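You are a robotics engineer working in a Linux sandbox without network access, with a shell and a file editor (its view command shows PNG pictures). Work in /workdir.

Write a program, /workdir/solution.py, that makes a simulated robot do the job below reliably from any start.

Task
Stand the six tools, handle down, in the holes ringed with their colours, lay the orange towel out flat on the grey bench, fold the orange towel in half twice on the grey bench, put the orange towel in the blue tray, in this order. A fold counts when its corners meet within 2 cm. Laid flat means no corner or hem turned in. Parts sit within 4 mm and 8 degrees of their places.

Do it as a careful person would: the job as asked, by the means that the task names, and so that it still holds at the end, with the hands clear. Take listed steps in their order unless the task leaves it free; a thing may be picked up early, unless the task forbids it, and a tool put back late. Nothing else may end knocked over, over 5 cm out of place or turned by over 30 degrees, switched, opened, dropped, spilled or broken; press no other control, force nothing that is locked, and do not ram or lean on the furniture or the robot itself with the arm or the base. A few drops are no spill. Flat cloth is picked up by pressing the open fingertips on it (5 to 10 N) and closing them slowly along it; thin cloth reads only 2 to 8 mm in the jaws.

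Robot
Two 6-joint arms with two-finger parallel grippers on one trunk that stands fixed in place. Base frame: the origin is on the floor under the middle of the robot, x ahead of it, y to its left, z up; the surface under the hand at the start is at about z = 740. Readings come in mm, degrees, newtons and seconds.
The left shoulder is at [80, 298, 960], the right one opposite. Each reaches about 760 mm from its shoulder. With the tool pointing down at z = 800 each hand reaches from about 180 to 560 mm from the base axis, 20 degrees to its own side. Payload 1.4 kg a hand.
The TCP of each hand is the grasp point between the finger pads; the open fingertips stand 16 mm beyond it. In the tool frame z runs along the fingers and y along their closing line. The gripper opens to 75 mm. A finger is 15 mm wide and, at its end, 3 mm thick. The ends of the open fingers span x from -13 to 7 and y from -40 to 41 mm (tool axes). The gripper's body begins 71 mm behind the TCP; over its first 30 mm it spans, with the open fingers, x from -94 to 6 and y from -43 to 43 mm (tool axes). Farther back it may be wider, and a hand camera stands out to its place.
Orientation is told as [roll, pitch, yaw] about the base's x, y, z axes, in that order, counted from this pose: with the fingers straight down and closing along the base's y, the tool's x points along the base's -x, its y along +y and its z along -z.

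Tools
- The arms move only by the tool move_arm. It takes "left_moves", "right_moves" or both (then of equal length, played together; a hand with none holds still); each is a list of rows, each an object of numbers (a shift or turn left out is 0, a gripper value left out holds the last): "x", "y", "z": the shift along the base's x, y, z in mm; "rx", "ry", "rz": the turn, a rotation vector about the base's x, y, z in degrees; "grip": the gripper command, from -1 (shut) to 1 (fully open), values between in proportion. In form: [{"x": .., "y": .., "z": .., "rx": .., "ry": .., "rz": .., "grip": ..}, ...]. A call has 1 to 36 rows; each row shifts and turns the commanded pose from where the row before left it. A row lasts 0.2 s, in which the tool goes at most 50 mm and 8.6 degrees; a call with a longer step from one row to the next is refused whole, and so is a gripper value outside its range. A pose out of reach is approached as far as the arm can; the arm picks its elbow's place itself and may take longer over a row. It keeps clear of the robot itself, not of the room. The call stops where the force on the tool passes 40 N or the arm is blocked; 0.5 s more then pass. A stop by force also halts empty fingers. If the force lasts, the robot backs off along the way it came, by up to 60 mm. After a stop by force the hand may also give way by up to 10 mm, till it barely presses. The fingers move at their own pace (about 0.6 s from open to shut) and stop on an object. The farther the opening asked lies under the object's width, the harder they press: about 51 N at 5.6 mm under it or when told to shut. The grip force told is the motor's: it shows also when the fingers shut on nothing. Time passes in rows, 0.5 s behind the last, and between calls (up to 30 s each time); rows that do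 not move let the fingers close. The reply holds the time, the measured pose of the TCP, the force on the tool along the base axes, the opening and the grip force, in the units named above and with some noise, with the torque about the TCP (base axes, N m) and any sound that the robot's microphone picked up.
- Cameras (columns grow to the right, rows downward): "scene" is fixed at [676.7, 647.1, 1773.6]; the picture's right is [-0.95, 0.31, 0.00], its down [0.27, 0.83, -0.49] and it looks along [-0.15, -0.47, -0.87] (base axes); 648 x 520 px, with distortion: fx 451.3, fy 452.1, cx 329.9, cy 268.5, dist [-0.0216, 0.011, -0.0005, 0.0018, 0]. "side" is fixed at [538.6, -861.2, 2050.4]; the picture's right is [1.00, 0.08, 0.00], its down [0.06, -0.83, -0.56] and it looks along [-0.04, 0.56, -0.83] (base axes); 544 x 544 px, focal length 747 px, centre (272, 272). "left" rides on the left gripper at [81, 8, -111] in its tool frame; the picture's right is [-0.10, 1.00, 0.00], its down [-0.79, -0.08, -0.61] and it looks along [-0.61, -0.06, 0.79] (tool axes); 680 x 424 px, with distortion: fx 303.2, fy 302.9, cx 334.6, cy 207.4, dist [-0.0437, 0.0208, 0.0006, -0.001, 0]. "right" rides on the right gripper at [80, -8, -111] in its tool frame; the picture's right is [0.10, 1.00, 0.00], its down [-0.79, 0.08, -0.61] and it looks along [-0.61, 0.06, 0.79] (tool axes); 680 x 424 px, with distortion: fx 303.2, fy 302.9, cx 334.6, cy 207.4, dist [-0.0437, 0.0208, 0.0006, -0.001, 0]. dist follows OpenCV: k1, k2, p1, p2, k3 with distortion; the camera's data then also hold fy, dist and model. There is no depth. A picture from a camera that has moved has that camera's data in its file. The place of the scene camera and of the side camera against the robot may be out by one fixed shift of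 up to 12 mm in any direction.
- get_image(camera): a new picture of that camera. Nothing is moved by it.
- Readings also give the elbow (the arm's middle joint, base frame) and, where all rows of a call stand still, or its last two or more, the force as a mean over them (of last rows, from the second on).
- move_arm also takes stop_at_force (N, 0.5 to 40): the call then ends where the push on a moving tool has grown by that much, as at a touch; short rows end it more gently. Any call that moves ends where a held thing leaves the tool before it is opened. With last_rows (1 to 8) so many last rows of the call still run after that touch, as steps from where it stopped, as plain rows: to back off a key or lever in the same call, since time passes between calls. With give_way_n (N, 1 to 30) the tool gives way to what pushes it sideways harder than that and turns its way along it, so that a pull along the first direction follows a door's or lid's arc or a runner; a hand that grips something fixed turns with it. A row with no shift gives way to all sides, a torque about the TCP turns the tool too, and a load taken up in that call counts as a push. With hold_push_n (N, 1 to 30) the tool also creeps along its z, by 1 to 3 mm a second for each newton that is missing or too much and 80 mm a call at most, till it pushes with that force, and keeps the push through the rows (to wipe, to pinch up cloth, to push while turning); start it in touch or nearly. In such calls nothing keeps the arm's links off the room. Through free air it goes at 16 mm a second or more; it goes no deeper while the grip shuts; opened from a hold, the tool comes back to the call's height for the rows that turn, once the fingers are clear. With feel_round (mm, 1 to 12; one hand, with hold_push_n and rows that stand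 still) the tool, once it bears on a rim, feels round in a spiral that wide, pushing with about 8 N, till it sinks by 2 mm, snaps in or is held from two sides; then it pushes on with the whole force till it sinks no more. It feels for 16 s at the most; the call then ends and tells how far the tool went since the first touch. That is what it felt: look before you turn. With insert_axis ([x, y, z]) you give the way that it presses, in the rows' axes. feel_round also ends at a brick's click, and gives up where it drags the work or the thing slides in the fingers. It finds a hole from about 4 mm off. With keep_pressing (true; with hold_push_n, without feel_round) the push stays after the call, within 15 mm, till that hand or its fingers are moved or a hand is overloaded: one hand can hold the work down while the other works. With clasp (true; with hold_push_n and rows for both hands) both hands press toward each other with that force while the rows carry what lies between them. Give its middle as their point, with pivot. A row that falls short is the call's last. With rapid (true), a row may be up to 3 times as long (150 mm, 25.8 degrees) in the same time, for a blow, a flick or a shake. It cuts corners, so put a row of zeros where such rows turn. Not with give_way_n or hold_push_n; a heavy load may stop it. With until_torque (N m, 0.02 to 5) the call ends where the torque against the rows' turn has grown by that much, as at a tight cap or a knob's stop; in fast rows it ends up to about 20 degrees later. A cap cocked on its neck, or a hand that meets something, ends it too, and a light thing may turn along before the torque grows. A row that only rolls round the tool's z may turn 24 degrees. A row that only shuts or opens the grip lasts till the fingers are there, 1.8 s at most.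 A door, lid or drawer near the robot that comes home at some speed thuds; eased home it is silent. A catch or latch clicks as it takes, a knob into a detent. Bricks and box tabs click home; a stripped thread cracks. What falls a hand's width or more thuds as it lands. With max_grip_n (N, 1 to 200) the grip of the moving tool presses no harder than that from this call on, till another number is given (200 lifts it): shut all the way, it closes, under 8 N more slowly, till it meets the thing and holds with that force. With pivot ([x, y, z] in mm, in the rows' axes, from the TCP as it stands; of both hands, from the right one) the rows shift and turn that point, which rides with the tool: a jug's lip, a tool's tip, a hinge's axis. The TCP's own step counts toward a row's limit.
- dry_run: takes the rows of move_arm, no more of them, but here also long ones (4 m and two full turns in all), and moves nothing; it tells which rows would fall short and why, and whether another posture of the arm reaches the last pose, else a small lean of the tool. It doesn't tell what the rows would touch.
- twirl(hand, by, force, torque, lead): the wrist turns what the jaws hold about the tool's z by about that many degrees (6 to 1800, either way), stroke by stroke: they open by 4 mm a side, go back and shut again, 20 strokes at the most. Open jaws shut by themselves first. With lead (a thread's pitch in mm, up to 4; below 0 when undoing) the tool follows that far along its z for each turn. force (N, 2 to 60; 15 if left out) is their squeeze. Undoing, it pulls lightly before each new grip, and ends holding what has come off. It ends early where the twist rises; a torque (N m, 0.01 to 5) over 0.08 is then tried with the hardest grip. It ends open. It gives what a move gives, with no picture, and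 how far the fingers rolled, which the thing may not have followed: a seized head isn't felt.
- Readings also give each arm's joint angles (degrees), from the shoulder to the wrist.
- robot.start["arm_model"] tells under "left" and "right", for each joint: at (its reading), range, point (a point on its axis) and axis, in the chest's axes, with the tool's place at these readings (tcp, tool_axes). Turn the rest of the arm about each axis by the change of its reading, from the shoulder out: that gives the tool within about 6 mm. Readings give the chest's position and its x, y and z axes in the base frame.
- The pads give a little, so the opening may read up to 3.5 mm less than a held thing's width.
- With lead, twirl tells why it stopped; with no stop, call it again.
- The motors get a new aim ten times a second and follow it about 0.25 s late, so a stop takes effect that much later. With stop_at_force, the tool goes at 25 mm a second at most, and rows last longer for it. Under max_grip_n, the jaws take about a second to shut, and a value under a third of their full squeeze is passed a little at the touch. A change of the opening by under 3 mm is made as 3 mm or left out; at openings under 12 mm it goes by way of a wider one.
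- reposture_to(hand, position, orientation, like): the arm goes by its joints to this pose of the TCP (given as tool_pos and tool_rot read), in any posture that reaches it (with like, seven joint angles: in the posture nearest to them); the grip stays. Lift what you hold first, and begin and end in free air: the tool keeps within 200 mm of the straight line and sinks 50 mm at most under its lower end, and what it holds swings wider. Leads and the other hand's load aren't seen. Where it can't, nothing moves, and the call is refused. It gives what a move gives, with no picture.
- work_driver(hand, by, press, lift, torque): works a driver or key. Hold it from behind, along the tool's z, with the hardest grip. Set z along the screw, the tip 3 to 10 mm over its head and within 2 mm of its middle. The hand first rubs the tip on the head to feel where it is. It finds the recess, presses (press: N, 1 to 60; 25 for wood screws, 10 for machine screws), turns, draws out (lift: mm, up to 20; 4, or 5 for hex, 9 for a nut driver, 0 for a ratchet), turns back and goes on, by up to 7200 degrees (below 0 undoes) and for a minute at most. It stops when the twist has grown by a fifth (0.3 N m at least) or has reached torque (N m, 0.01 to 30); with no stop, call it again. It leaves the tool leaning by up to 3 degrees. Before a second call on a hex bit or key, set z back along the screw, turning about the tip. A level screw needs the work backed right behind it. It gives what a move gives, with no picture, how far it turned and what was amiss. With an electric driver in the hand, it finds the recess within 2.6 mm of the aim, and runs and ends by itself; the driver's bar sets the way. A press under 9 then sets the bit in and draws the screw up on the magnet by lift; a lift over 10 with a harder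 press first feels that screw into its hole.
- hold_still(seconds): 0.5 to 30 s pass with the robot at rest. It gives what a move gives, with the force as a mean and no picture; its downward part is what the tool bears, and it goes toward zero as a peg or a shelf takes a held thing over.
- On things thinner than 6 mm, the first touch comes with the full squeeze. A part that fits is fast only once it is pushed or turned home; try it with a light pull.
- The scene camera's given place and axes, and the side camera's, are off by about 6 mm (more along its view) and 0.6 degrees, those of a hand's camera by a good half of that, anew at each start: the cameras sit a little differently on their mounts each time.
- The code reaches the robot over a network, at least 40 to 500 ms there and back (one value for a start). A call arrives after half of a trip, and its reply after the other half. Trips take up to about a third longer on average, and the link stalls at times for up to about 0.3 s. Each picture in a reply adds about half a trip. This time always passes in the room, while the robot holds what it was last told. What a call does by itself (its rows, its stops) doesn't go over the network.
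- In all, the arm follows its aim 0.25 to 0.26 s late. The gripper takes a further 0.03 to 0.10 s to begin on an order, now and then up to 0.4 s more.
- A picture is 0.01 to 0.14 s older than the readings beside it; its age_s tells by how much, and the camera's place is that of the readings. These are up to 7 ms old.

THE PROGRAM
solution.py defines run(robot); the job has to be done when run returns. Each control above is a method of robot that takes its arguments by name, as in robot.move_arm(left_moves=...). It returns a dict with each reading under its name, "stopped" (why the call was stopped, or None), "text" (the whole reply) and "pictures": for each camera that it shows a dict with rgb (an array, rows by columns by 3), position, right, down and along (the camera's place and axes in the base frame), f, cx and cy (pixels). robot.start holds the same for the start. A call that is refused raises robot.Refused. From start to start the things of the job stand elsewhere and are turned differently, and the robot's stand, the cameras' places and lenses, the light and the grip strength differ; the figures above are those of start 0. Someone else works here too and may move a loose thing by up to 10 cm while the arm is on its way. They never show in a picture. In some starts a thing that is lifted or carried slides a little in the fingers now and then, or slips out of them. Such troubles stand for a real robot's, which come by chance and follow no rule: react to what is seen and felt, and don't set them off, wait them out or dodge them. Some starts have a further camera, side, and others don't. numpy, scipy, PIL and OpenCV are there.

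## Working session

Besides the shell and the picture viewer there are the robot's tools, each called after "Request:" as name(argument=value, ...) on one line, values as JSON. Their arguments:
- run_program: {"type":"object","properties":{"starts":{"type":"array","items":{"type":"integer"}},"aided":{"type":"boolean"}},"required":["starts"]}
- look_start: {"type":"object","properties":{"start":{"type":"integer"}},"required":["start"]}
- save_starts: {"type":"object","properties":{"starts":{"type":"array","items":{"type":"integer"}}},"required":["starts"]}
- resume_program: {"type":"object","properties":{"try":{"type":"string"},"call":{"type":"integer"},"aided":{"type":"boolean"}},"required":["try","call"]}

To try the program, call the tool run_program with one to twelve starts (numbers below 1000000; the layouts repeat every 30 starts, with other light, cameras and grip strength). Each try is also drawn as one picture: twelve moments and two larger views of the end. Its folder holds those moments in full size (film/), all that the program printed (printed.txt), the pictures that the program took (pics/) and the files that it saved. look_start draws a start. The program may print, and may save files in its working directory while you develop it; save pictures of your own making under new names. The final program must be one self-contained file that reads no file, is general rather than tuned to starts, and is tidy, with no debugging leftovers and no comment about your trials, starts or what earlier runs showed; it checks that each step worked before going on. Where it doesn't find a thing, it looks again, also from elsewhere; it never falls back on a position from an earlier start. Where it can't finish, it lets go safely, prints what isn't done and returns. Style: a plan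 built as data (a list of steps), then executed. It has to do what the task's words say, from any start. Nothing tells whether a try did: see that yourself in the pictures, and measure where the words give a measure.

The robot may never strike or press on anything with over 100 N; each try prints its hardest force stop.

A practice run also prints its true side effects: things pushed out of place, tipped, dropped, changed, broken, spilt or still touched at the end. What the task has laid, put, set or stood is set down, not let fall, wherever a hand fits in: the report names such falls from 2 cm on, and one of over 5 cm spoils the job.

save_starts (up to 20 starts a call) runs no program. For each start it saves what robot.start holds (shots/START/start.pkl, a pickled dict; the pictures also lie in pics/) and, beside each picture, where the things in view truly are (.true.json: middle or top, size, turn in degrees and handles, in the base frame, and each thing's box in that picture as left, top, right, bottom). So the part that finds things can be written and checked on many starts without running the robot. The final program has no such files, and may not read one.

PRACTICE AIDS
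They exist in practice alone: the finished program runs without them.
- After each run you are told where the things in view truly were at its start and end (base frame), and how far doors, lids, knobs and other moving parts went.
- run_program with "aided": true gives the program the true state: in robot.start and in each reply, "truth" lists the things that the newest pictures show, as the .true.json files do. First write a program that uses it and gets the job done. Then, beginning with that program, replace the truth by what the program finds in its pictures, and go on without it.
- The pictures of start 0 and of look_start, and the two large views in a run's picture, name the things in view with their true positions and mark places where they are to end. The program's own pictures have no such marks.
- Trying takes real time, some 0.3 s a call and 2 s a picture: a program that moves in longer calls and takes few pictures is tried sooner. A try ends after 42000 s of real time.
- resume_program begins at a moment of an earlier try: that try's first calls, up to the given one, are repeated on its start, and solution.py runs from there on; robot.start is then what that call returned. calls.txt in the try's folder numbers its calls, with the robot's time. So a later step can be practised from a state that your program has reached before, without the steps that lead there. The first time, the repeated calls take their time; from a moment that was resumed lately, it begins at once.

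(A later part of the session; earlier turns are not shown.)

```bash
cd /workdir; ls dev dev/src; wc -l dev/src/*; cat dev/src/76_fold.py
```

```text
dev:
G.pkl
a1.py
a2.py
a3.py
a4.py
a5.py
a6.py
a7.py
a8.py
a9.py
b1.py
b2.py
b3.py
b4.py
b5.py
b6.py
b7.py
b8.py
build.sh
c1.py
c2.py
c3.py
c4.py
c5.py
chain.py
chain2.py
chain3.py
chain4.py
chain5.py
chain6.py
chain7.py
crop.py
d1.py
d2.py
devlib.py
e1.py
ed.py
env.py
f1.py
f2.py
fits.pkl
fp.py
g1.py
h.py
h1.py
h2.py
k1.py
k2.py
kin0.py
last.sh
lay.py
layouts.py
m.png
m1.png
m2.png
mont.py
p1.py
p2.py
p3.py
p4.py
p5.py
pick.py
r1.py
r2.py
show.py
src
src_048
src_049
src_050
src_051
src_052
src_056
src_056pre
src_057
t1.py
t2.py
t3.py
t4.py
t5.py
t6.py
t7.py
t8.py
t9.py
top.py
v.py
vis0.py
z.py
z2.py
z3.py

dev/src:
10_geometry.py
20_views.py
30_board.py
40_arms.py
50_survey.py
60_tools.py
65_reach.py
68_finding.py
70_cloth.py
72_tray.py
74_flatten.py
76_fold.py
90_plan.py
   150 dev/src/10_geometry.py
   118 dev/src/20_views.py
   206 dev/src/30_board.py
   261 dev/src/40_arms.py
   287 dev/src/50_survey.py
   361 dev/src/60_tools.py
   122 dev/src/65_reach.py
   251 dev/src/68_finding.py
   148 dev/src/70_cloth.py
    99 dev/src/72_tray.py
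   201 dev/src/74_flatten.py
   233 dev/src/76_fold.py
    51 dev/src/90_plan.py
  2488 total


# ---------------------------------------------------------------- folding the towel
# A state of the towel: its height at the near, right, far and left side, the bounds of its length (along x) and width,
# how far a corner may be missing, and how far from its outline it may have creases.

State = namedtuple('State', 'heights least most lack margin')
SPREAD = State((LAYER,) * 4, (345, 270), (430, 315), 20, 200)
FLAT = State((LAYER,) * 4, (398, 285), (430, 312), 14, 0)
HALVED = State((16, 12, 12, 12), (188, 285), (225, 328), 24, 65)
TURNED = State((12, 16, 12, 12), (285, 188), (328, 225), 24, 65)
QUARTERED = State((22, 26, 22, 22), (132, 185), (172, 230), 34, 60)

HEM_OPENING, HEM_DEPTH, HEM_INSET = 54.0, 42.0, 21.0
HOVER = 60.0  # the height from which a hand looks at its corner
# A fold: the state before it, how far the hands lean, how hard they press and how far they go along with the pinch, how high they draw the hem,
# the length that is laid over, how far the hands roll and how far before the other hem they stop, and by how much they shift the upper layer to the right.
Fold = namedtuple('Fold', 'state lean force follow lift radius roll short shift')
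FIRST_FOLD = Fold(FLAT, 8.0, 4.0, 0.0, 250.0, 168.0, 0.0, 38.0, 13.0)  # the second fold's thickness uses the shift up
SECOND_FOLD = Fold(TURNED, 21.0, 8.0, 18.0, 122.0, 117.0, 15.0, 31.0, 0.0)
OWN_CORNERS = {'left': (0, 3), 'right': (1, 2)}  # the near and the far one


def lies_as(state, scene, views):
    """Whether the towel lies as a full, smooth rectangle of this state's size; notes its corners."""
    footprint = towel_footprint(views, BENCH + np.mean(state.heights) / 2)
    box = footprint.box()
    if box is None:
        return False
    scene.towel, seen, share = fit_towel(views, box, state.heights, 0.08)
    sizes = sizes_of(scene.towel).reshape(2, 2)[:, ::-1]
    lack, creased = footprint.lack_at(scene.towel), footprint.creased_within(scene.towel, state.margin)
    LOG('  slab', scene.towel.astype(int).tolist(), sizes.ravel().round(), share, 'lack', lack, 'creased', creased, CORNERS())
    return (sizes > state.least).all() and (sizes < state.most).all() and share > 0.68 and lack.max() < state.lack and creased < 400


def point_on(corners, side, share):
    """The point on the bench that lies this share along a side."""
    return at_height(corners[side] + share * (corners[(side + 1) % 4] - corners[side]), BENCH)


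def sight_towel(scene, arm, state):
    """A view by this hand, and the towel's corners as it places them."""
    view = look(scene, arm.name)
    DUMP('hover', [view])
    corners, seen, share = fit_towel([view], scene.towel, state.heights, 0.15)
    LOG('  sight', arm.name, (corners - scene.towel).round().tolist(), seen, share)
    if share < 0.55 or seen[0] < 40 or seen.sum() < 120 or length(corners - scene.towel).min() > 22:
        raise Failure('the towel has moved')
    return view, corners


def sight_corner(view, state, corners, k):
    """One of the towel's corners, refitted to the rims close by it."""
    uv = rim_of(view, view.towel, view.tray)
    close = length(view.on_level(uv, BENCH + LAYER)[:, :2] - corners[k]) < 80
    fitted, seen, share = fit_slab([(view, uv[close])], corners, state.heights, 1.0)
    LOG('  corner', view.name, k, fitted[k], fitted[k] - corners[k], seen, share)
    return at_height(fitted[k] if min(seen[k], seen[k - 1]) > 20 else corners[k], BENCH)


def check_grips(scene, grips, opening):
    for arm, pose in grips.items():
        if arm.slack(pose) < 0 or scene.room(arm, pose, opening) < 3:
            raise Failure('the %s hand cannot get at the towel' % arm.name)


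def hem_axes(fold, arm, ahead, roll=0.0):
    return turn(roll * along(ahead + 90)) @ hand_axes(ahead - 90 * arm.side, fold.lean)


def take_hem(scene, fold):
    """Pinches the near hem by its corners; returns the heading across it, and how far from its side of the towel each hand has it."""
    arms, ahead = scene.rig.arms.values(), heading(scene.towel[1] - scene.towel[0]) + 90

    def grips_at(corners):
        grips = {arm: tips_at(corner + rz(ahead) @ [HEM_DEPTH - HEM_OPENING / 2, -arm.side * HEM_INSET, 0], hem_axes(fold, arm, ahead, -3)) for arm, corner in corners.items()}
        check_grips(scene, grips, HEM_OPENING)
        return grips

    grips = grips_at({arm: at_height(scene.towel[OWN_CORNERS[arm.name][0]], BENCH) for arm in arms})
    travel(scene, {arm: raised(grip, HOVER) for arm, grip in grips.items()}, dict.fromkeys(arms, HEM_OPENING), rest=4)
    corners = {arm: sight_corner(view, fold.state, seen, OWN_CORNERS[arm.name][0]) for arm in arms for view, seen in [sight_towel(scene, arm, fold.state)]}
    if fold.state is FLAT: ORDER()
    pinch(scene.rig, {arm: (pose, fold.follow * along(ahead)) for arm, pose in grips_at(corners).items()}, HEM_OPENING, fold.force)
    LOG('  held', *[x for arm in arms for x in ((tips_of(arm.pose) - corners[arm]) @ rz(ahead), arm.width)], STACK())
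    return ahead, {arm: (tips_of(arm.pose) - corners[arm]) @ along(ahead + 90) for arm in arms}


def sight_hem(scene, fold, arm, middle, ahead):
    """The last strip of what lies on the bench ahead of the hands, as this hand sees it; None if its hem does not lie clean."""
    view = look(scene, arm.name)
    DUMP('apex', [view])
    footprint, width = towel_footprint([view]), sizes_of(scene.towel)[2]
    forth, across = ((footprint.cells - middle[:2]) @ rz(ahead)[:2, :2]).T
    if (abs(across) < width / 2).sum() < 500:
        return None
    strip = rectangle(middle + (np.percentile(forth[abs(across) < width / 2], 99) - 45) * along(ahead), ahead, (45, width / 2))
    corners, seen, share = fit_towel([view], strip, fold.state.heights, 0.12)
    lack = footprint.lack_at(corners[2:])
    LOG('  apex', arm.name, arm.width, corners[2:].round().tolist(), (corners - strip)[2:].round().tolist(), seen, share, 'lack', lack, CORNERS())
    return corners if seen[2] > 60 and lack.max() < 6 + fold.state.lack else None


def fold_over(scene, fold):
    """Lifts the near hem, which draws the far one into reach, and lays it onto that one, each hand by the sight of its own corner."""
    rig, arms = scene.rig, scene.rig.arms.values()
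    ahead, insets = take_hem(scene, fold)
    held = {arm: at_height(tips_of(arm.pose), BENCH) for arm in arms}
    middle, gap = sum(held.values()) / 2, length(held[rig.left] - held[rig.right])

    def carry_hem(points, way, speed):
        carry_cloth(scene, {arm: [(point + s * along(ahead) + z * UP, hem_axes(fold, arm, ahead, roll)) for s, z, roll in way] for arm, point in points.items()}, speed, rest=4)

    def ends_for(corners):
        twist = VAR.get('twist', 0)
        ends = {arm: corner + rz(ahead) @ [twist * arm.side * fold.shift - fold.short, insets[arm] + arm.side - fold.shift, 0] for arm, corner in corners.items()}
        ends[rig.right] += max(length(ends[rig.left] - ends[rig.right]) - gap - 5, 0) * along(ahead + 90)
        return ends

    back = np.clip(scene.workplace[0] + 12 - middle[0], -70, 10)
    carry_hem({arm: point + 3 * arm.side * along(ahead + 90) for arm, point in held.items()}, [(0, 60, 0), (back, fold.lift, 0), (back, fold.radius, 0)], 110)
    strips = [strip for arm in arms for strip in [sight_hem(scene, fold, arm, middle, ahead)] if strip is not None]
    if not strips:
        raise Failure('the far hem does not lie clean')
    strip = np.mean(strips, 0)
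    ahead = heading(strip[3] - strip[2]) - 90
    carry_hem(ends_for({arm: at_height(strip[OWN_CORNERS[arm.name][1]], BENCH) for arm in arms}), [(-0.84 * fold.radius, 1.02 * fold.radius, 0), (-45, HOVER, fold.roll)], 90)
    views = [look(scene, arm.name) for arm in arms]
    DUMP('near', views)
    ends = ends_for({arm: sight_corner(view, fold.state, strip, OWN_CORNERS[arm.name][1]) for arm, view in zip(arms, views)})
    carry_hem(ends, [(0, 10 + fold.state.heights[2], fold.roll)], 60)
    LOG('  before', *[x for arm in ends for x in (tips_of(arm.pose) - ends[arm], arm.width)], STACK())
    rig.settle({arm: tips_at(end + (10 + fold.state.heights[2]) * UP, arm.pose[1]) for arm, end in ends.items()}, 2.0, 16 * UP, (1, 1, 0.3), tries=3)
    LOG('  down', *[x for arm in ends for x in (ends[arm][:2], (tips_of(arm.pose) - ends[arm]), arm.width)], 'gap', gap, length(ends[rig.left] - ends[rig.right]), STACK())
    let_go(scene, dict.fromkeys(arms, [s * along(ahead) + z * UP for s, z in ((12, 10), (35, 18), (45, 80))]), 50)


def lies_halved(scene, views):
    return lies_as(TURNED, scene, views) or lies_as(HALVED, scene, views)


def turning_left(scene):
    """The turn and the shift that bring the halved towel lengthwise onto the workplace."""
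    corners, sizes = scene.towel, sizes_of(scene.towel)
    angle = wrap(-frame_yaw(corners) + 90 * (sizes[0] > sizes[1]) - 45, 180) + 45
    return angle, scene.workplace + [TOWEL_WIDTH / 2 + 12, 0] - corners.mean(0)


def lies_turned(scene, views):
    if not lies_as(TURNED, scene, views):
        return False
    angle, shift = turning_left(scene)
    return abs(angle) < 7 and -30 < shift[0] < 20 and abs(shift[1]) < 30


def turn_towel(scene):
    """Slides the halved towel round by two fingertips until it lies lengthwise."""
    angle, shift = turning_left(scene)
    middle, yaw = at_height(scene.towel.mean(0), BENCH + 2 * LAYER), frame_yaw(scene.towel)
    start = min((yaw + 45, yaw + 135), key=lambda start: abs(start + angle / 2 - 85))
    LOG('  TURN', angle, shift, start, STACK())
    slide(scene, {arm: [(middle + s * at_height(shift, 0) + arm.side * (97 + s * abs(angle) / 30) * along(start + s * angle), hand_axes(start + s * angle - 90))
                        for s in np.linspace(0, 1, 2 + int(abs(angle) / 18))] for arm in scene.rig.arms.values()})


def close_view(scene, arm, target, yaw, tilt):
    """A view of the target from close by, in about this heading and tilted about so far from straight down."""
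    options = [(abs(swerve) + 1.5 * steeper + 0.25 * distance, (target - distance * R @ unit([-0.4, 0, 0.92]) - R @ arm.mount()[0], R))
               for swerve in range(-30, 31, 10) for steeper in (0, 8, 16, 24) for distance in (225, 260, 300, 350)
               for R in [hand_axes(yaw + swerve, tilt - 23 - steeper)]]
    cost, pose = cheapest(scene, arm, options, FULL_OPENING, scene.rig.other(arm).pose)
    LOG('  close', cost, yaw_of(pose[1]), pose[0] - target)
    travel(scene, {arm: pose}, {arm: FULL_OPENING}, rest=4)
    return look(scene, arm.name)


# ---------------------------------------------------------------- putting the towel in the tray

PACKET_OPENING, PACKET_DEPTH = 60.0, 45.0


def take_packet(scene):
    """Pinches the folded towel at the middle of its second fold and lifts it until it hangs."""
    rig, arm = scene.rig, scene.rig.right

    def grip_at(corners):
        ahead = heading(corners[1] - corners[0]) + 90
        grip = tips_at(point_on(corners, 0, 0.5) + (VAR.get('depth', PACKET_DEPTH) - PACKET_OPENING / 2) * along(ahead) + 2 * UP, hand_axes(ahead + 90, 5, 3))
        check_grips(scene, {arm: grip}, PACKET_OPENING)
        return grip, VAR.get('follow', 0) * along(ahead)

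    travel(scene, {arm: raised(grip_at(scene.towel)[0], 95), rig.left: rest_pose(rig.left)}, {arm: PACKET_OPENING}, rest=4)
    pinch(rig, {arm: grip_at(sight_towel(scene, arm, QUARTERED)[1])}, PACKET_OPENING, 8.0)
    tips, R = tips_of(arm.pose), arm.pose[1]
    carry_cloth(scene, {arm: [(tips + [15, 0, 60], R), (tips + [70, 0, 135], R), (tips + [90, 0, 195], R)]}, speed=100, rest=2)
    LOG('  lifted', arm.width, tips_of(arm.pose), STACK())


def lay_packet(scene, frame):
    """Lays the hanging towel down about the origin of a frame, drawing it along that frame's y."""
    arm = scene.rig.right
    R = frame[1] @ hand_axes(0, 5)
    way = (-85, 195), (-85, 145), (-45, 115), (15, 65), (50, 22), (VAR.get('end', 70), 16)
    for part, rest in ((way[:1], 5), (way[1:], 2)):
        carry_cloth(scene, {arm: [(frame[0] + frame[1] @ [0, y, z], R) for y, z in part]}, speed=100, rest=rest)
        LOG('  in', arm.width, (tips_of(arm.pose) - frame[0]) @ frame[1], ((STACK() - frame[0]) @ frame[1]).round().tolist())
    let_go(scene, {arm: [10 * UP, 100 * UP]}, 50)


def put_in_tray(scene):
    """Takes the folded towel by its closed side and lays it into the tray."""
    rig = scene.rig
    take_packet(scene)
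    carry_cloth(scene, {rig.right: [(scene.tray.to_base([0, 40, 195]), hand_axes(scene.tray.yaw, 5))]}, rest=3)
    views = [look(scene, name) for name in ['right', *rig.fixed]]
    DUMP('lifted', views)
    find_tray(scene, views)
    x = np.clip(420 - scene.tray.pose[0][0], -15, 15)
    lay_packet(scene, (scene.tray.to_base([x, 0, 0]), scene.tray.pose[1]))


def lies_in_tray(scene, views):
    """Whether the towel lies within the tray's walls, as seen from above."""
    find_tray(scene, views[1:3])
    look_at(scene.rig, scene.rig.right, scene.tray.pose[0], 400)
    views = [look(scene, 'right')]
    DUMP('intray', views)
    fit_tray(scene, views)
    cells = towel_footprint(views, BENCH + TRAY_TOP).cells
    beyond = outside_sides(scene.tray.corners, cells).max(1)
    LOG('  in tray', len(cells) * 4, len(cells) and np.percentile(beyond, 99.5), scene.tray.pose[0], scene.tray.yaw, CORNERS())
    return 22000 < len(cells) * 4 < 42000 and np.percentile(beyond, 99.5) < 4
```

```bash
cd /workdir; cat dev/src/90_plan.py; cat dev/t9.py; cat dev/devlib.py
```

```text
# ---------------------------------------------------------------- the plan
# A step's check, if it has one, tells from fresh views of the bench whether its result holds.

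Step = namedtuple('Step', 'name action check tries')


def build_plan(scene):
    """The tools from the middle of the board outward, then the towel."""
    colours = sorted(COLOURS, key=lambda colour: abs(NOTCH_X[scene.board.notches[colour]] + 12))
    return [Step('stand the %s tool in its hole' % colour, partial(stand_tool, colour=colour), None, 1) for colour in colours] + [
        Step('lay the towel flat', lay_flat, lies_flat, 6),
        Step('fold the towel in half', partial(fold_over, fold=FIRST_FOLD), lies_halved, 6),
        Step('turn the towel lengthwise', turn_towel, lies_turned, 14),
        Step('fold the towel in half again', partial(fold_over, fold=SECOND_FOLD), partial(lies_as, QUARTERED), 5),
        Step('put the towel in the tray', put_in_tray, lies_in_tray, 4),
        Step('put the tray back', return_tray, None, 1)]


def execute(scene, plan):
    """Works through the plan, going back as far as a failed step has undone earlier ones; returns the steps left undone."""
    arms, used, k, missed = list(scene.rig.arms.values()), dict.fromkeys(plan, 0), 0, 0
    while k < len(plan) and used[plan[k]] < plan[k].tries:
        step = plan[k]
        used[step] += 1
        LOG('STEP', step.name)
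        try:
            step.action(scene)
            worked = True
        except Failure as failure:
            print('Could not %s: %s.' % (step.name, failure))
            LOG('TROUBLE', failure, CORNERS())
            worked = False
        if not step.check:
            k += worked
            continue
        put_down(scene, arms)
        views = overview(scene, arms)
        DUMP('after', views)
        if worked and step.check(scene, views):
            LOG('DONE', step.name, REPORT(), STACK())
            CHECKPOINT(step.name, scene)
            k, missed = k + 1, 0
        else:
            LOG('NOT DONE', step.name, REPORT(), STACK())
            if _STATE['t'] > VAR.get('until', 1e9): return plan[k:]
            missed += 1
            while plan[k - 1].check and not (missed < 4 and plan[k - 1].check(scene, views)):
                k -= 1
    return plan[k:]
def carries(scene):
    rig = scene.rig; r = VAR['rng']; arms = [rig.left, rig.right]
    for n in range(2):
        VAR.update(follow=int(r.choice([0, 15])), depth=int(r.choice([45, 52])), end=70)
        LOG('CARRY', VAR['follow'], VAR['depth'], STACK())
        take_packet(scene)
        lay_packet(scene, level_pose(scene.workplace + [125, 0], 90))
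        views = overview(scene, arms); DUMP('carried', views)
        LOG('CARRIED', STACK())
        if not lies_as(QUARTERED, scene, views): raise Failure('not quartered')
    VAR.update(follow=int(r.choice([0, 15])), depth=int(r.choice([45, 52])), end=70)
    LOG('CARRY', VAR['follow'], VAR['depth'], STACK())
    put_in_tray(scene)
def run(robot):
    robot = Spy(robot)
    scene = Scene(robot); rig = scene.rig
    survey(scene)
    scene.stand.filled = set(COLOURS); scene.board.lying = {}
    withdraw(rig)
    CHECKPOINT('surveyed', scene)
    r = np.random.default_rng(int(abs(robot.start['left_tool_pos'][0] * 10 + robot.start['right_tool_pos'][1] * 1000)))
    VAR.update(until=430, rng=r, twist=float(r.choice([0, 0.6])))
    LOG(VAR)
    plan = build_plan(scene)[6:-1]
    plan[4] = plan[4]._replace(action=carries)
    left = execute(scene, [Step('', lambda s: 0, None, 1)] + plan)
    LOG('LEFT', [s.name for s in left])


# ======== development helpers (not part of the final program)
import copy, os, pickle, time, traceback
np.set_printoptions(precision=1, suppress=True, linewidth=220)
_STATE = dict(t=0.0, calls=0, truth={}, n=0)
def LOG(*a):
    with open('log.txt', 'a') as f:
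        print('%6.1f #%d' % (_STATE['t'], _STATE['calls']), *[round(float(x), 2) if isinstance(x, (float, np.floating)) else x for x in a], file=f)
def SAVE(name, image):
    _STATE['n'] += 1
    cv2.imwrite('d%03d_%s.png' % (_STATE['n'], name), np.ascontiguousarray(image[..., ::-1]) if image.ndim == 3 else image)
def DUMP(name, thing):
    _STATE['n'] += 1
    pickle.dump(thing, open('d%03d_%s.pkl' % (_STATE['n'], name), 'wb'))
def TRUTH(name):
    return _STATE['truth'].get(name)
def ALIAS():
    import sys, types
    m = types.ModuleType('<run_path>'); m.__dict__.update(globals()); sys.modules['<run_path>'] = m
def _slim(self):
    d = dict(self.__dict__); d.pop('lab', None); d['free'] = d['free'].astype(np.uint8); return d
def _fat(self, d):
    self.__dict__.update(d); self.free = self.free.astype(np.float32); self.lab = cv2.cvtColor(self.rgb.astype(np.float32) / 255, cv2.COLOR_RGB2Lab)
View.__getstate__, View.__setstate__ = _slim, _fat
class Spy:
    def __init__(self, robot):
        ALIAS()
        self._r = robot; self.start = robot.start; self.Refused = robot.Refused
        self._see(robot.start)
    def _see(self, r):
        _STATE['t'] = r.get('t', _STATE['t'])
        for o in r.get('truth', []):
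            if 'top' in o: _STATE.setdefault('places', {})[o['name']] = o
            if 'centre' in o: _STATE['truth'][o['name']] = o
        odd = {k: v for k, v in r.items() if not any(s in k for s in ('tool_', 'ft_force', 'torque', 'gripper_', 'joint angles', 'elbow', 'chest', 'truth', 'pictures', 'text', 'arm_model', 'joints allow', 'mean force', 'taken', 'stops so far', 'stopped in')) and k != 't' and v}
        if odd: LOG('  REPLY', odd)
    def __getattr__(self, name):
        def call(**k):
            r = getattr(self._r, name)(**k)
            _STATE['calls'] += 1
            self._see(r)
            return r
        return call
def CHECKPOINT(tag, scene, *things):
    robot, scene.rig.robot = scene.rig.robot, None
    pickle.dump((scene, things), open('cp_%d.pkl' % _STATE['calls'], 'wb'))
    scene.rig.robot = robot
    LOG('checkpoint', tag)
def RESTORE(robot, path):
    scene, things = pickle.load(open(path, 'rb'))
    scene.rig.robot = robot
    if getattr(scene, 'tray', None) is None:
        scene.tray = None
    _STATE['calls'] = int(path.split('_')[-1][:-4])
    return (scene, *things)
def TOWEL():
    o = TRUTH('orange towel')
    return np.array(o['own_corners'])
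def SNAP(rig, tag, names=None):
    views = [rig.look(n) for n in (names or rig.fixed)]
    DUMP(tag, views)
    o = TRUTH('orange towel') or {}
    LOG('SNAP', _STATE['n'], tag, np.array(o.get('own_corners', [])).astype(int).tolist(), o.get('lies_open'), o.get('top_z'), {k: v for k, v in o.items() if k not in ('name', 'centre', 'corners', 'own_corners', 'lies_open', 'top_z', 'box')})
    return views
def TRUE_TRAY(scene):
    o = TRUTH('blue tray') or _STATE['places']['blue tray']
    scene.tray = Tray(level_pose(o.get('centre', o.get('top')), wrap(o['yaw'] + 90, 180)))
def P(*a): return np.array(a, float)
def two(rig, a, b, Ra, Rb):
    return {rig.left: (np.array(a, float), Ra), rig.right: (np.array(b, float), Rb)}
def go(rig, *steps, **k):
    LOG('   slack', [[round(a.slack(p)) for a, p in poses.items()] for poses in steps])
    rig.move({a: [poses[a] for poses in steps] for a in steps[0]}, **k)
def VARIANT(base, variants):
    "the variant for this try, by the number of its folder"
    import glob
    n = max(int(os.path.basename(d)[:3]) for d in glob.glob('/workdir/runs/[0-9]*'))
    LOG('VARIANT', n, os.getcwd(), variants[(n - base) % len(variants)])
    return variants[(n - base) % len(variants)]
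def CORNERS():
    o = TRUTH('orange towel') or {}
    return '| %s %s' % (str(np.array(o.get('own_corners', [])).astype(int).tolist()).replace(' ', ''), o.get('lies_open'))
VAR = {}
def REPORT():
    o = TRUTH('orange towel'); t = TRUTH('blue tray')
    if not o: return ''
    c = np.array(o['own_corners']); d = cdist(c[:, :2], c[:, :2]); order = c[:, 2].argsort()
    return 'open %s top %s pairs %s by height %s tray %s' % (o.get('lies_open'), o.get('top_z'), d[np.triu_indices(4, 1)].round(), (c[order] - c[order[0]] * [1, 1, 0]).astype(int).tolist(), t and (t['centre'], t['yaw']))
def AUTORESTORE(robot):
    import glob, re
    best = (1e9, None)
    for log in glob.glob('/workdir/runs/*/log.txt'):
        for t, n in re.findall(r'([\d.]+) #(\d+) checkpoint', open(log).read()):
            path = os.path.dirname(log) + '/cp_%s.pkl' % n
            if abs(float(t) - robot.start['t']) < 1.5 and os.path.exists(path):
                s, _ = pickle.load(open(path, 'rb'))
                d = sum(length(forward(a.side, a.q)[0] - robot.start[a.name + '_tool_pos']) for a in s.rig.arms.values()) + abs(float(t) - robot.start['t'])
                best = min(best, (d, path))
    out = RESTORE(robot, best[1])
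    LOG('restored', best)
    for a in out[0].rig.arms.values():
        a.read(robot.start)
    return out
def ORDER():
    "truth indices: A1 (lower, left), A2 (upper, left), B1 (lower, right), B2 (upper, right) of the halved towel"
    if not TRUTH('orange towel'): return
    c = TOWEL(); o = c[:, 0].argsort(); held, free = o[:2], o[2:]
    held = held[np.argsort(-c[held, 1])]; free = free[np.argsort(-c[free, 1])]
    VAR['order'] = [free[0], held[0], free[1], held[1]]
class _Rows(np.ndarray):
    def __str__(self): return '| ' + str(np.asarray(self).round(1).tolist()).replace(' ', '')
def STACK():
    return (TOWEL()[VAR['order']] if 'order' in VAR else np.zeros((4, 3))).view(_Rows)
```

```bash
cd /workdir; cat dev/src/10_geometry.py dev/src/40_arms.py
```

```text
import re
from collections import namedtuple
from functools import lru_cache, partial

import cv2
import numpy as np
from scipy.ndimage import gaussian_filter1d
from scipy.optimize import least_squares, linear_sum_assignment
from scipy.spatial.distance import cdist
from scipy.spatial.transform import Rotation

# Lengths are in mm and angles in degrees.

BENCH = 740.0
UP = np.array([0.0, 0.0, 1.0])


class Failure(Exception):
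    """A step could not be done."""


# ---------------------------------------------------------------- geometry

def unit(v):
    v = np.asarray(v, float)
    return v / (np.linalg.norm(v, axis=-1, keepdims=True) + 1e-12)


def length(v):
    return np.linalg.norm(v, axis=-1)


def turn(vector):
    return cv2.Rodrigues(np.radians(np.asarray(vector, float)))[0]


def turn_of(R):
    return Rotation.from_matrix(R).as_rotvec(degrees=True)


def rx(a):
    return turn([a, 0, 0])


def ry(a):
    return turn([0, a, 0])


def rz(a):
    return turn([0, 0, a])


def heading(v):
    return np.degrees(np.arctan2(v[1], v[0]))


def along(a):
    return np.array([np.cos(np.radians(a)), np.sin(np.radians(a)), 0.0])


def wrap(a, period=360.0):
    return (a + period / 2) % period - period / 2


def at_height(p, z):
    return np.array([p[0], p[1], z], float)


def hand_axes(yaw, lean=0.0, roll=0.0):
    """Tool axes with the fingers down, leaning toward the heading yaw and rolled to its left."""
    return rz(yaw) @ rx(roll) @ ry(180 - lean)


def nudged(pose, x):
    """A pose shifted by x[:3] and turned about its own origin by x[3:6]."""
    return pose[0] + x[:3], turn(x[3:6]) @ pose[1]


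def chain(a, b):
    """The pose b, given in the frame a, as seen from outside that frame."""
    return a[0] + a[1] @ b[0], a[1] @ b[1]


def undo(pose):
    return -pose[1].T @ pose[0], pose[1].T


def raised(pose, height):
    return pose[0] + height * UP, pose[1]


def swing_onto(a, b):
    """The least turn that takes the direction a to b."""
    return turn(unit(np.cross(a, b)) * np.degrees(np.arctan2(length(np.cross(a, b)), np.dot(a, b))))


# ---------------------------------------------------------------- arm kinematics
# Joints, counted alike on both sides: swing, shoulder, elbow, wrist pitch, wrist yaw, wrist roll.

SIDES = {'left': 1, 'right': -1}
UPPER_ARM, FOREARM, WRIST_LINK, SHOULDER_OUT, ELBOW_BEND = 264.0, 252.2, 74.0, 20.0, 13.76
WRIST_TO_TCP = np.array([43.97, 0.0, 166.3])


def arm_base(side):
    return np.array([60.0, 300.0 * side, 960.0])


def arm_chain(side, q):
    """Shoulder, elbow, wrist pitch joint, wrist centre, and the tool's axes."""
    pitch = q[1] + q[2] + q[3]
    a = np.radians([90, q[1], q[1] + q[2] - ELBOW_BEND, pitch])
    links = np.array([SHOULDER_OUT, UPPER_ARM, FOREARM, WRIST_LINK])
    points = arm_base(side) + np.outer(np.cumsum(links * np.sin(a)), along(q[0])) + np.outer(np.cumsum(links * np.cos(a)), UP)
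    return points, rz(q[0]) @ ry(pitch) @ rx(q[4]) @ rz(q[5])


def forward(side, q):
    points, R = arm_chain(side, q)
    return points[3] + R @ WRIST_TO_TCP, R


def inverse(side, p, R):
    w = p - R @ WRIST_TO_TCP - arm_base(side)
    swing = heading(w)
    M = rz(-swing) @ R
    pitch = np.degrees(np.arctan2(M[0, 2], M[2, 2])) % 360
    yaw = np.degrees(np.arcsin(np.clip(-M[1, 2], -1, 1)))
    roll = np.degrees(np.arctan2(M[1, 0], M[1, 1]))
    out = np.hypot(w[0], w[1]) - SHOULDER_OUT - WRIST_LINK * np.sin(np.radians(pitch))
    up = w[2] - WRIST_LINK * np.cos(np.radians(pitch))
    bend = np.arccos(np.clip((out ** 2 + up ** 2 - UPPER_ARM ** 2 - FOREARM ** 2) / (2 * UPPER_ARM * FOREARM), -1, 1))
    shoulder = np.degrees(np.arctan2(out, up) - np.arctan2(FOREARM * np.sin(bend), UPPER_ARM + FOREARM * np.cos(bend)))
    elbow = np.degrees(bend) + ELBOW_BEND
    return np.array([swing, shoulder, elbow, pitch - shoulder - elbow, yaw, roll])


def slack(q):
    """Degrees left to the nearest joint limit, or to a nearly stretched elbow."""
    return min(q[1] + 60, 112 - q[1], q[2] - 24, 170 - q[2], 88 - abs(q[3]), 88 - abs(q[4]), 118 - abs(q[5]))


def jacobian(side, q):
    """Shift (mm) and turn (degrees) of the tool for one degree at each joint."""
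    points, R = arm_chain(side, q)
    tcp = points[3] + R @ WRIST_TO_TCP
    across = along(q[0] + 90)
    axes = np.array([UP, across, across, across, R @ rz(-q[5])[:, 0], R[:, 2]])
    pivots = np.array([arm_base(side), *points, points[3]])
    return np.vstack([np.radians(np.cross(axes, tcp - pivots)).T, axes.T])


# ---------------------------------------------------------------- arms

FULL_OPENING = 75.0
FINGERTIPS = np.array([[5.8, -39.0, 13.5], [5.8, 39.0, 13.5]])
# How far the command must lead each joint before it moves, upward and downward in angle.
FRICTION = np.array([[0.3, 1.5, 0.85, 1.3, 1.1, 0.85], [-0.3, -1.45, -1.35, -1.3, -1.1, -0.85]])
GEAR_PLAY = np.array([0.25, 0.0, 0.0, 0.0, 0.1, 0.1])
STIFFNESS = np.array([80.0, 80.0, 80.0, 10.0, 10.0, 10.0])  # N m for one radian
WRIST_LEAD = np.array([0.0, 0.0, 0.0, 0.6, 0.6, 0.6])  # rows by which the slow wrist is led
# Spread of an arm's errors: six joint offsets, the camera's shift and turn, the wrist's sag.
ARM_ERROR_SPREAD = np.array([1.0, 1.0, 1.2, 2.0, 2.0, 2.0, 3.5, 3.5, 3.5, 0.35, 0.35, 0.35, 0.4])

# Cuts through a finger: tool z, the x of its slanting edge, its thickness.
FINGER_CUTS = ((16, -7, 3), (-10, -29, 9), (-32, -49, 15), (-42, -65, 19), (-55, -95, 24), (-70, -97, 27))


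def box_corners(low, high):
    return np.array([[x, y, z] for x in (low[0], high[0]) for y in (low[1], high[1]) for z in (low[2], high[2])], float)


def gripper_parts(opening):
    """Convex parts of the hand, each by its corners in the tool's frame."""
    parts = [box_corners((-94, -43, -101), (6, 43, -71)), box_corners((-80, -35, -200), (-8, 35, -101)), box_corners((72, -20, -134), (96, 20, -109))]
    for side in (-1, 1):
        cuts = [[(x, side * (opening / 2 + y), z) for x in (7, edge) for y in (0, thickness)] for z, edge, thickness in FINGER_CUTS]
        parts += [np.array(a + b, float) for a, b in zip(cuts, cuts[1:])]
    return parts


@lru_cache(maxsize=None)
def gripper_points(opening, count=5):
    """Points all over the hand, in the tool's frame."""
    pairs = [(a, b) for part in gripper_parts(opening) for k, a in enumerate(part) for b in part[k + 1:]]
    return np.unique(np.round([a + s * (b - a) for a, b in pairs for s in np.linspace(0, 1, count)]), axis=0)


def body_of(side, pose, opening):
    """Centres and radii of balls that cover the hand and its arm."""
    q = inverse(side, *pose)
    (shoulder, elbow, pitch, wrist), _ = arm_chain(side, q)
    crook = elbow + rz(q[0]) @ ry(q[1] + q[2]) @ [-60, 0, 0]
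    motor = wrist + rz(q[0]) @ ry(q[1:4].sum()) @ [-66, 0, 0]
    links = [(shoulder + elbow) / 2, elbow, *np.linspace(crook, pitch, 5), wrist, motor]
    hand = pose[0] + gripper_points(5 * round(opening / 5), 3) @ pose[1].T
    return np.vstack([links, hand]), np.append([35, 45, 40, 36, 36, 38, 50, 42, 46], np.zeros(len(hand)))


class Arm:
    """One arm: what it reads, what it was told, and its calibration."""

    def __init__(self, name, start):
        self.name, self.side = name, SIDES[name]
        self.errors = np.zeros(len(ARM_ERROR_SPREAD))
        self.q, self.way = None, np.zeros(6)
        self.read(start)
        self.aim = self.q.copy()
        p, R = forward(self.side, self.q)
        C, axes = camera_pose(start['pictures'][name])
        self.given_mount = R.T @ (C - p), R.T @ axes

    def read(self, reply):
        R = Rotation.from_euler('xyz', reply[self.name + '_tool_rot'], degrees=True).as_matrix() @ hand_axes(0)
        self.note(inverse(self.side, np.array(reply[self.name + '_tool_pos']), R))
        self.width, self.posture = reply[self.name + '_gripper_width'], list(reply[self.name + '_joint angles'])
        self.force = np.array(reply.get(self.name + '_mean force', reply[self.name + '_ft_force']))

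    def read_picture(self, picture):
        C, axes = camera_pose(picture)
        R = axes @ self.given_mount[1].T
        self.note(inverse(self.side, C - R @ self.given_mount[0], R))

    def note(self, q):
        if self.q is not None:
            self.way = np.clip(self.way + (q - self.q) / np.maximum(GEAR_PLAY, 0.2), -1, 1)
        self.q = q

    def true_joints(self, q, way=0.0, errors=None):
        errors = self.errors if errors is None else errors
        reach = UPPER_ARM * np.sin(np.radians(q[1])) + FOREARM * np.sin(np.radians(q[1] + q[2] - ELBOW_BEND))
        sag = np.array([0, 0.0013 * (reach - 300), 0, (0.9 + errors[12]) * np.sin(np.radians(q[1:4].sum())), 0, 0])
        return q + errors[:6] + sag - GEAR_PLAY * way

    def joints_for(self, pose):
        q = inverse(self.side, *pose)
        return 2 * q - self.true_joints(q)

    def slack(self, pose):
        q = self.joints_for(pose)
        return slack(q) if q[2] > ELBOW_BEND + 3 else q[2] - 24 - length(forward(self.side, self.true_joints(q))[0] - pose[0]) / 3

    @property
    def pose(self):
        return forward(self.side, self.true_joints(self.q, self.way))

    def mount(self, errors=None):
        return nudged(self.given_mount, (self.errors if errors is None else errors)[6:12])

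    def camera(self, pose=None, errors=None):
        (p, R), (C, axes) = pose or self.pose, self.mount(errors)
        return p + R @ C, R @ axes

    def tool_for(self, camera):
        C, axes = self.mount()
        R = camera[1] @ axes.T
        return camera[0] - R @ C, R

    def hide_gripper(self, view):
        """Marks the fingers and the gripper's body as not to be read in this hand's picture."""
        half = self.width / 2
        parts = [[(x, y, z) for x, z in ((9, -69), (-90, -69), (9, -90)) for y in (-60, 60)]]
        for s in (-1, 1):
            parts.append([(x, s * (half + y), z) for x, z, thick in ((8, 17, 4), (-5, 17, 4), (8, -8, 7), (-22, -8, 7)) for y in (-0.5, thick)])
            parts.append([(x, s * (half + y), z) for x, z, thick in ((8, -8, 7), (-22, -8, 7), (9, -50, 19), (9, -70, 21), (-72, -70, 21))
                          for y in (-0.5, thick)])
        for part in parts:
            hull = cv2.convexHull(np.round(view.project(part, self.mount())).astype(np.int32))
            cv2.fillConvexPoly(view.free, hull, 0)
        view.free = cv2.erode(view.free, np.ones((3, 3)))

    def lean_for(self, q, force):
        """How far the command must lie beyond the joints for the tool to push with this force."""
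        return np.degrees(np.degrees(jacobian(self.side, q)[:3].T @ force / 1000) / STIFFNESS)

    def aims(self, track):
        """Commands, one for each row, that take the joints along a track in spite of their friction."""
        where, lead, out = self.q.copy(), np.clip(self.aim - self.q, FRICTION[1], FRICTION[0]), []
        for k, q in enumerate(track):
            step = q - where
            moves = abs(step) > 0.12
            lead = np.where(moves, np.where(step > 0, FRICTION[0], FRICTION[1]), lead)
            where = np.where(moves, q, where)
            out.append(where + lead + WRIST_LEAD * (track[min(k + 1, len(track) - 1)] - q))
        return out


def pose_between(a, b, share):
    return a[0] + share * (b[0] - a[0]), turn(share * turn_of(b[1] @ a[1].T)) @ a[1]


class Rig:
    """Both arms and all cameras."""

    def __init__(self, robot):
        self.robot = robot
        self.arms = {name: Arm(name, robot.start) for name in SIDES}
        self.left, self.right = self.arms['left'], self.arms['right']
        self.fixed = {name: camera_pose(p) for name, p in robot.start['pictures'].items() if name not in SIDES}
        self.stopped = None

    def other(self, arm):
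        return self.right if arm is self.left else self.left

    def look(self, name):
        picture = self.robot.get_image(camera=name)['pictures'][name]
        if name in self.fixed:
            return View(name, picture, self.fixed[name])
        arm = self.arms[name]
        arm.read_picture(picture)
        view = View(name, picture, arm.camera())
        view.joints = arm.q, arm.way
        arm.hide_gripper(view)
        return view

    def play(self, aims, grips=None, rest=0, **options):
        """Sends joint commands, a list for each arm, as rows; grips lists an opening (mm) or None for each of them.

        Commands that the robot finds out of reach are left out."""
        grips, count = grips or {}, len(next(iter(aims.values())))
        rows, owners = {arm: [] for arm in aims}, []
        last = {arm: forward(arm.side, arm.aim) for arm in aims}
        for k in range(count):
            poses = {arm: forward(arm.side, aims[arm][k]) for arm in aims}
            steps = {arm: np.append(poses[arm][0] - last[arm][0], turn_of(poses[arm][1] @ last[arm][1].T)) for arm in aims}
            parts = 1 + int(max(max(length(s[:3]) / 49, length(s[3:]) / 8.5) for s in steps.values()) / (3 if options.get('rapid') else 1))
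            for arm in aims:
                row = dict(zip(('x', 'y', 'z', 'rx', 'ry', 'rz'), (steps[arm] / parts).tolist()))
                if arm in grips and grips[arm][k] is not None:
                    row['grip'] = float(np.clip(2 * grips[arm][k] / FULL_OPENING - 1, -1, 1))
                rows[arm] += [row] * parts
            last, owners = poses, owners + [k] * parts
        for first in range(0, len(owners) + rest, 36):
            reply = self.robot.move_arm(**{arm.name + '_moves': (rows[arm] + [{}] * rest)[first:first + 36] for arm in aims}, **options)
            self.take(reply)
            short = [int(number) for key in reply if 'out of reach' in key for number in re.findall(r'\d+', str(reply[key]))[:1]]
            if self.stopped or short:
                break
        for arm in aims:
            arm.aim = arm.q.copy() if self.stopped or short else aims[arm][-1]
        if short and not self.stopped:
            for arm in aims:
                self.restate(arm)
            k = owners[min(first + min(short), len(owners)) - 1] + 2
            if k < count:
                return self.play({arm: aims[arm][k:] for arm in aims}, {arm: grips[arm][k:] for arm in grips}, rest, **options)
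        return not self.stopped

    def take(self, reply):
        self.stopped = reply['stopped']
        for arm in self.arms.values():
            arm.read(reply)

    def restate(self, arm):
        """Rows only tell changes; this gives an arm's command anew as a whole."""
        p, R = forward(arm.side, arm.aim)
        angles = Rotation.from_matrix(R @ hand_axes(0).T).as_euler('xyz', degrees=True)
        try:
            self.take(self.robot.reposture_to(hand=arm.name, position=p.tolist(), orientation=angles.tolist(), like=arm.posture))
        except self.robot.Refused as refusal:
            print('The %s arm keeps its command: %s' % (arm.name, refusal))
            LOG('TROUBLE refused', refusal)

    def tracks(self, paths, speed, straight=True):
        """Joint tracks, row by row, through the waypoints of each arm; all arms pass their waypoints together, with no speed given one in each row."""
        poses = {arm: [arm.pose, *path] for arm, path in paths.items()}
        joints = {arm: np.array([arm.joints_for(pose) for pose in poses[arm]]) for arm in paths}
        rows = np.max([[1 + int(max(length(b[0] - a[0]) / (0.2 * speed), length(turn_of(b[1] @ a[1].T)) / 6.5, abs(step).max() / 7)) if speed else 1
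                        for a, b, step in zip(poses[arm], poses[arm][1:], np.diff(joints[arm], axis=0))] for arm in paths], axis=0)
        legs = [(k, (row + 1) / count) for k, count in enumerate(rows) for row in range(count)]
        return {arm: [arm.joints_for(pose_between(poses[arm][k], poses[arm][k + 1], s)) if straight else q[k] + s * (q[k + 1] - q[k]) for k, s in legs]
                for arm, q in joints.items()}

    def move(self, paths, speed=160.0, straight=True, openings=None, rest=1, push=None):
        """Moves the arms through their waypoints, setting the openings at the outset and pushing as told all along."""
        aims, options = {}, {} if speed else {'rapid': True}
        for arm, track in self.tracks(paths, speed, straight).items():
            track = [np.clip(q, [-170, -80, 20, -86, -86, -116], [170, 115, 172, 86, 86, 116]) for q in track]
            aims[arm] = [a + (0 if push is None else arm.lean_for(q, push)) for a, q in zip(arm.aims(track), track)]
        grips = {arm: [opening] * len(aims[arm]) for arm, opening in (openings or {}).items()}
        return self.play(aims, grips, rest, **options)

    def grip(self, arms, openings, rest=0, **options):
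        """Takes the fingers through a list of openings, one for each row, with the arms at rest."""
        return self.play({arm: [arm.aim] * len(openings) for arm in arms}, {arm: openings for arm in arms}, rest, **options)

    def settle(self, goals, tolerance=1.5, point=np.zeros(3), weights=(1, 1, 1), tries=5, swing=True):
        """Works the joints free of their friction until a point of each tool is at its goal; tells the largest miss."""
        for attempt in range(tries + 1):
            aims, worst = {}, 0.0
            for arm, goal in goals.items():
                p, R = arm.pose
                miss = np.append((goal[0] + goal[1] @ point - p - R @ point) * weights, turn_of(goal[1] @ R.T))
                worst = max(worst, length(miss[:3]))
                if length(miss[:3]) < tolerance and length(miss[3:]) < 1.5 + tolerance / 2:
                    continue
                J = jacobian(arm.side, arm.q)
                J[:3] = (J[:3] + np.radians(np.cross(J[3:].T, R @ point)).T) * np.array(weights)[:, None]
                free, scale = np.array([swing] + [True] * 5), np.array([1, 1, 1, 0.6, 0.6, 0.6])
                for _ in range(2):
                    A = J * scale[:, None] * free
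                    step = np.linalg.solve(A.T @ A + np.diag([0.6, 0.6, 0.6, 0.05, 0.05, 0.02]), A.T @ (miss * scale))
                    free = abs(step) > [0.12, 0.15, 0.15, 0.05, 0.05, 0.3]
                lead = arm.aim - arm.q
                needed = np.where(step > 0, FRICTION[0], FRICTION[1]) * 0.9
                needed = np.where(lead / needed > 0.75, lead, needed)
                aims[arm] = [arm.q + np.where(free, step + needed, 0.6 * lead)]
            if not aims or attempt == tries:
                break
            self.play(aims, rest=2)
        return worst
```

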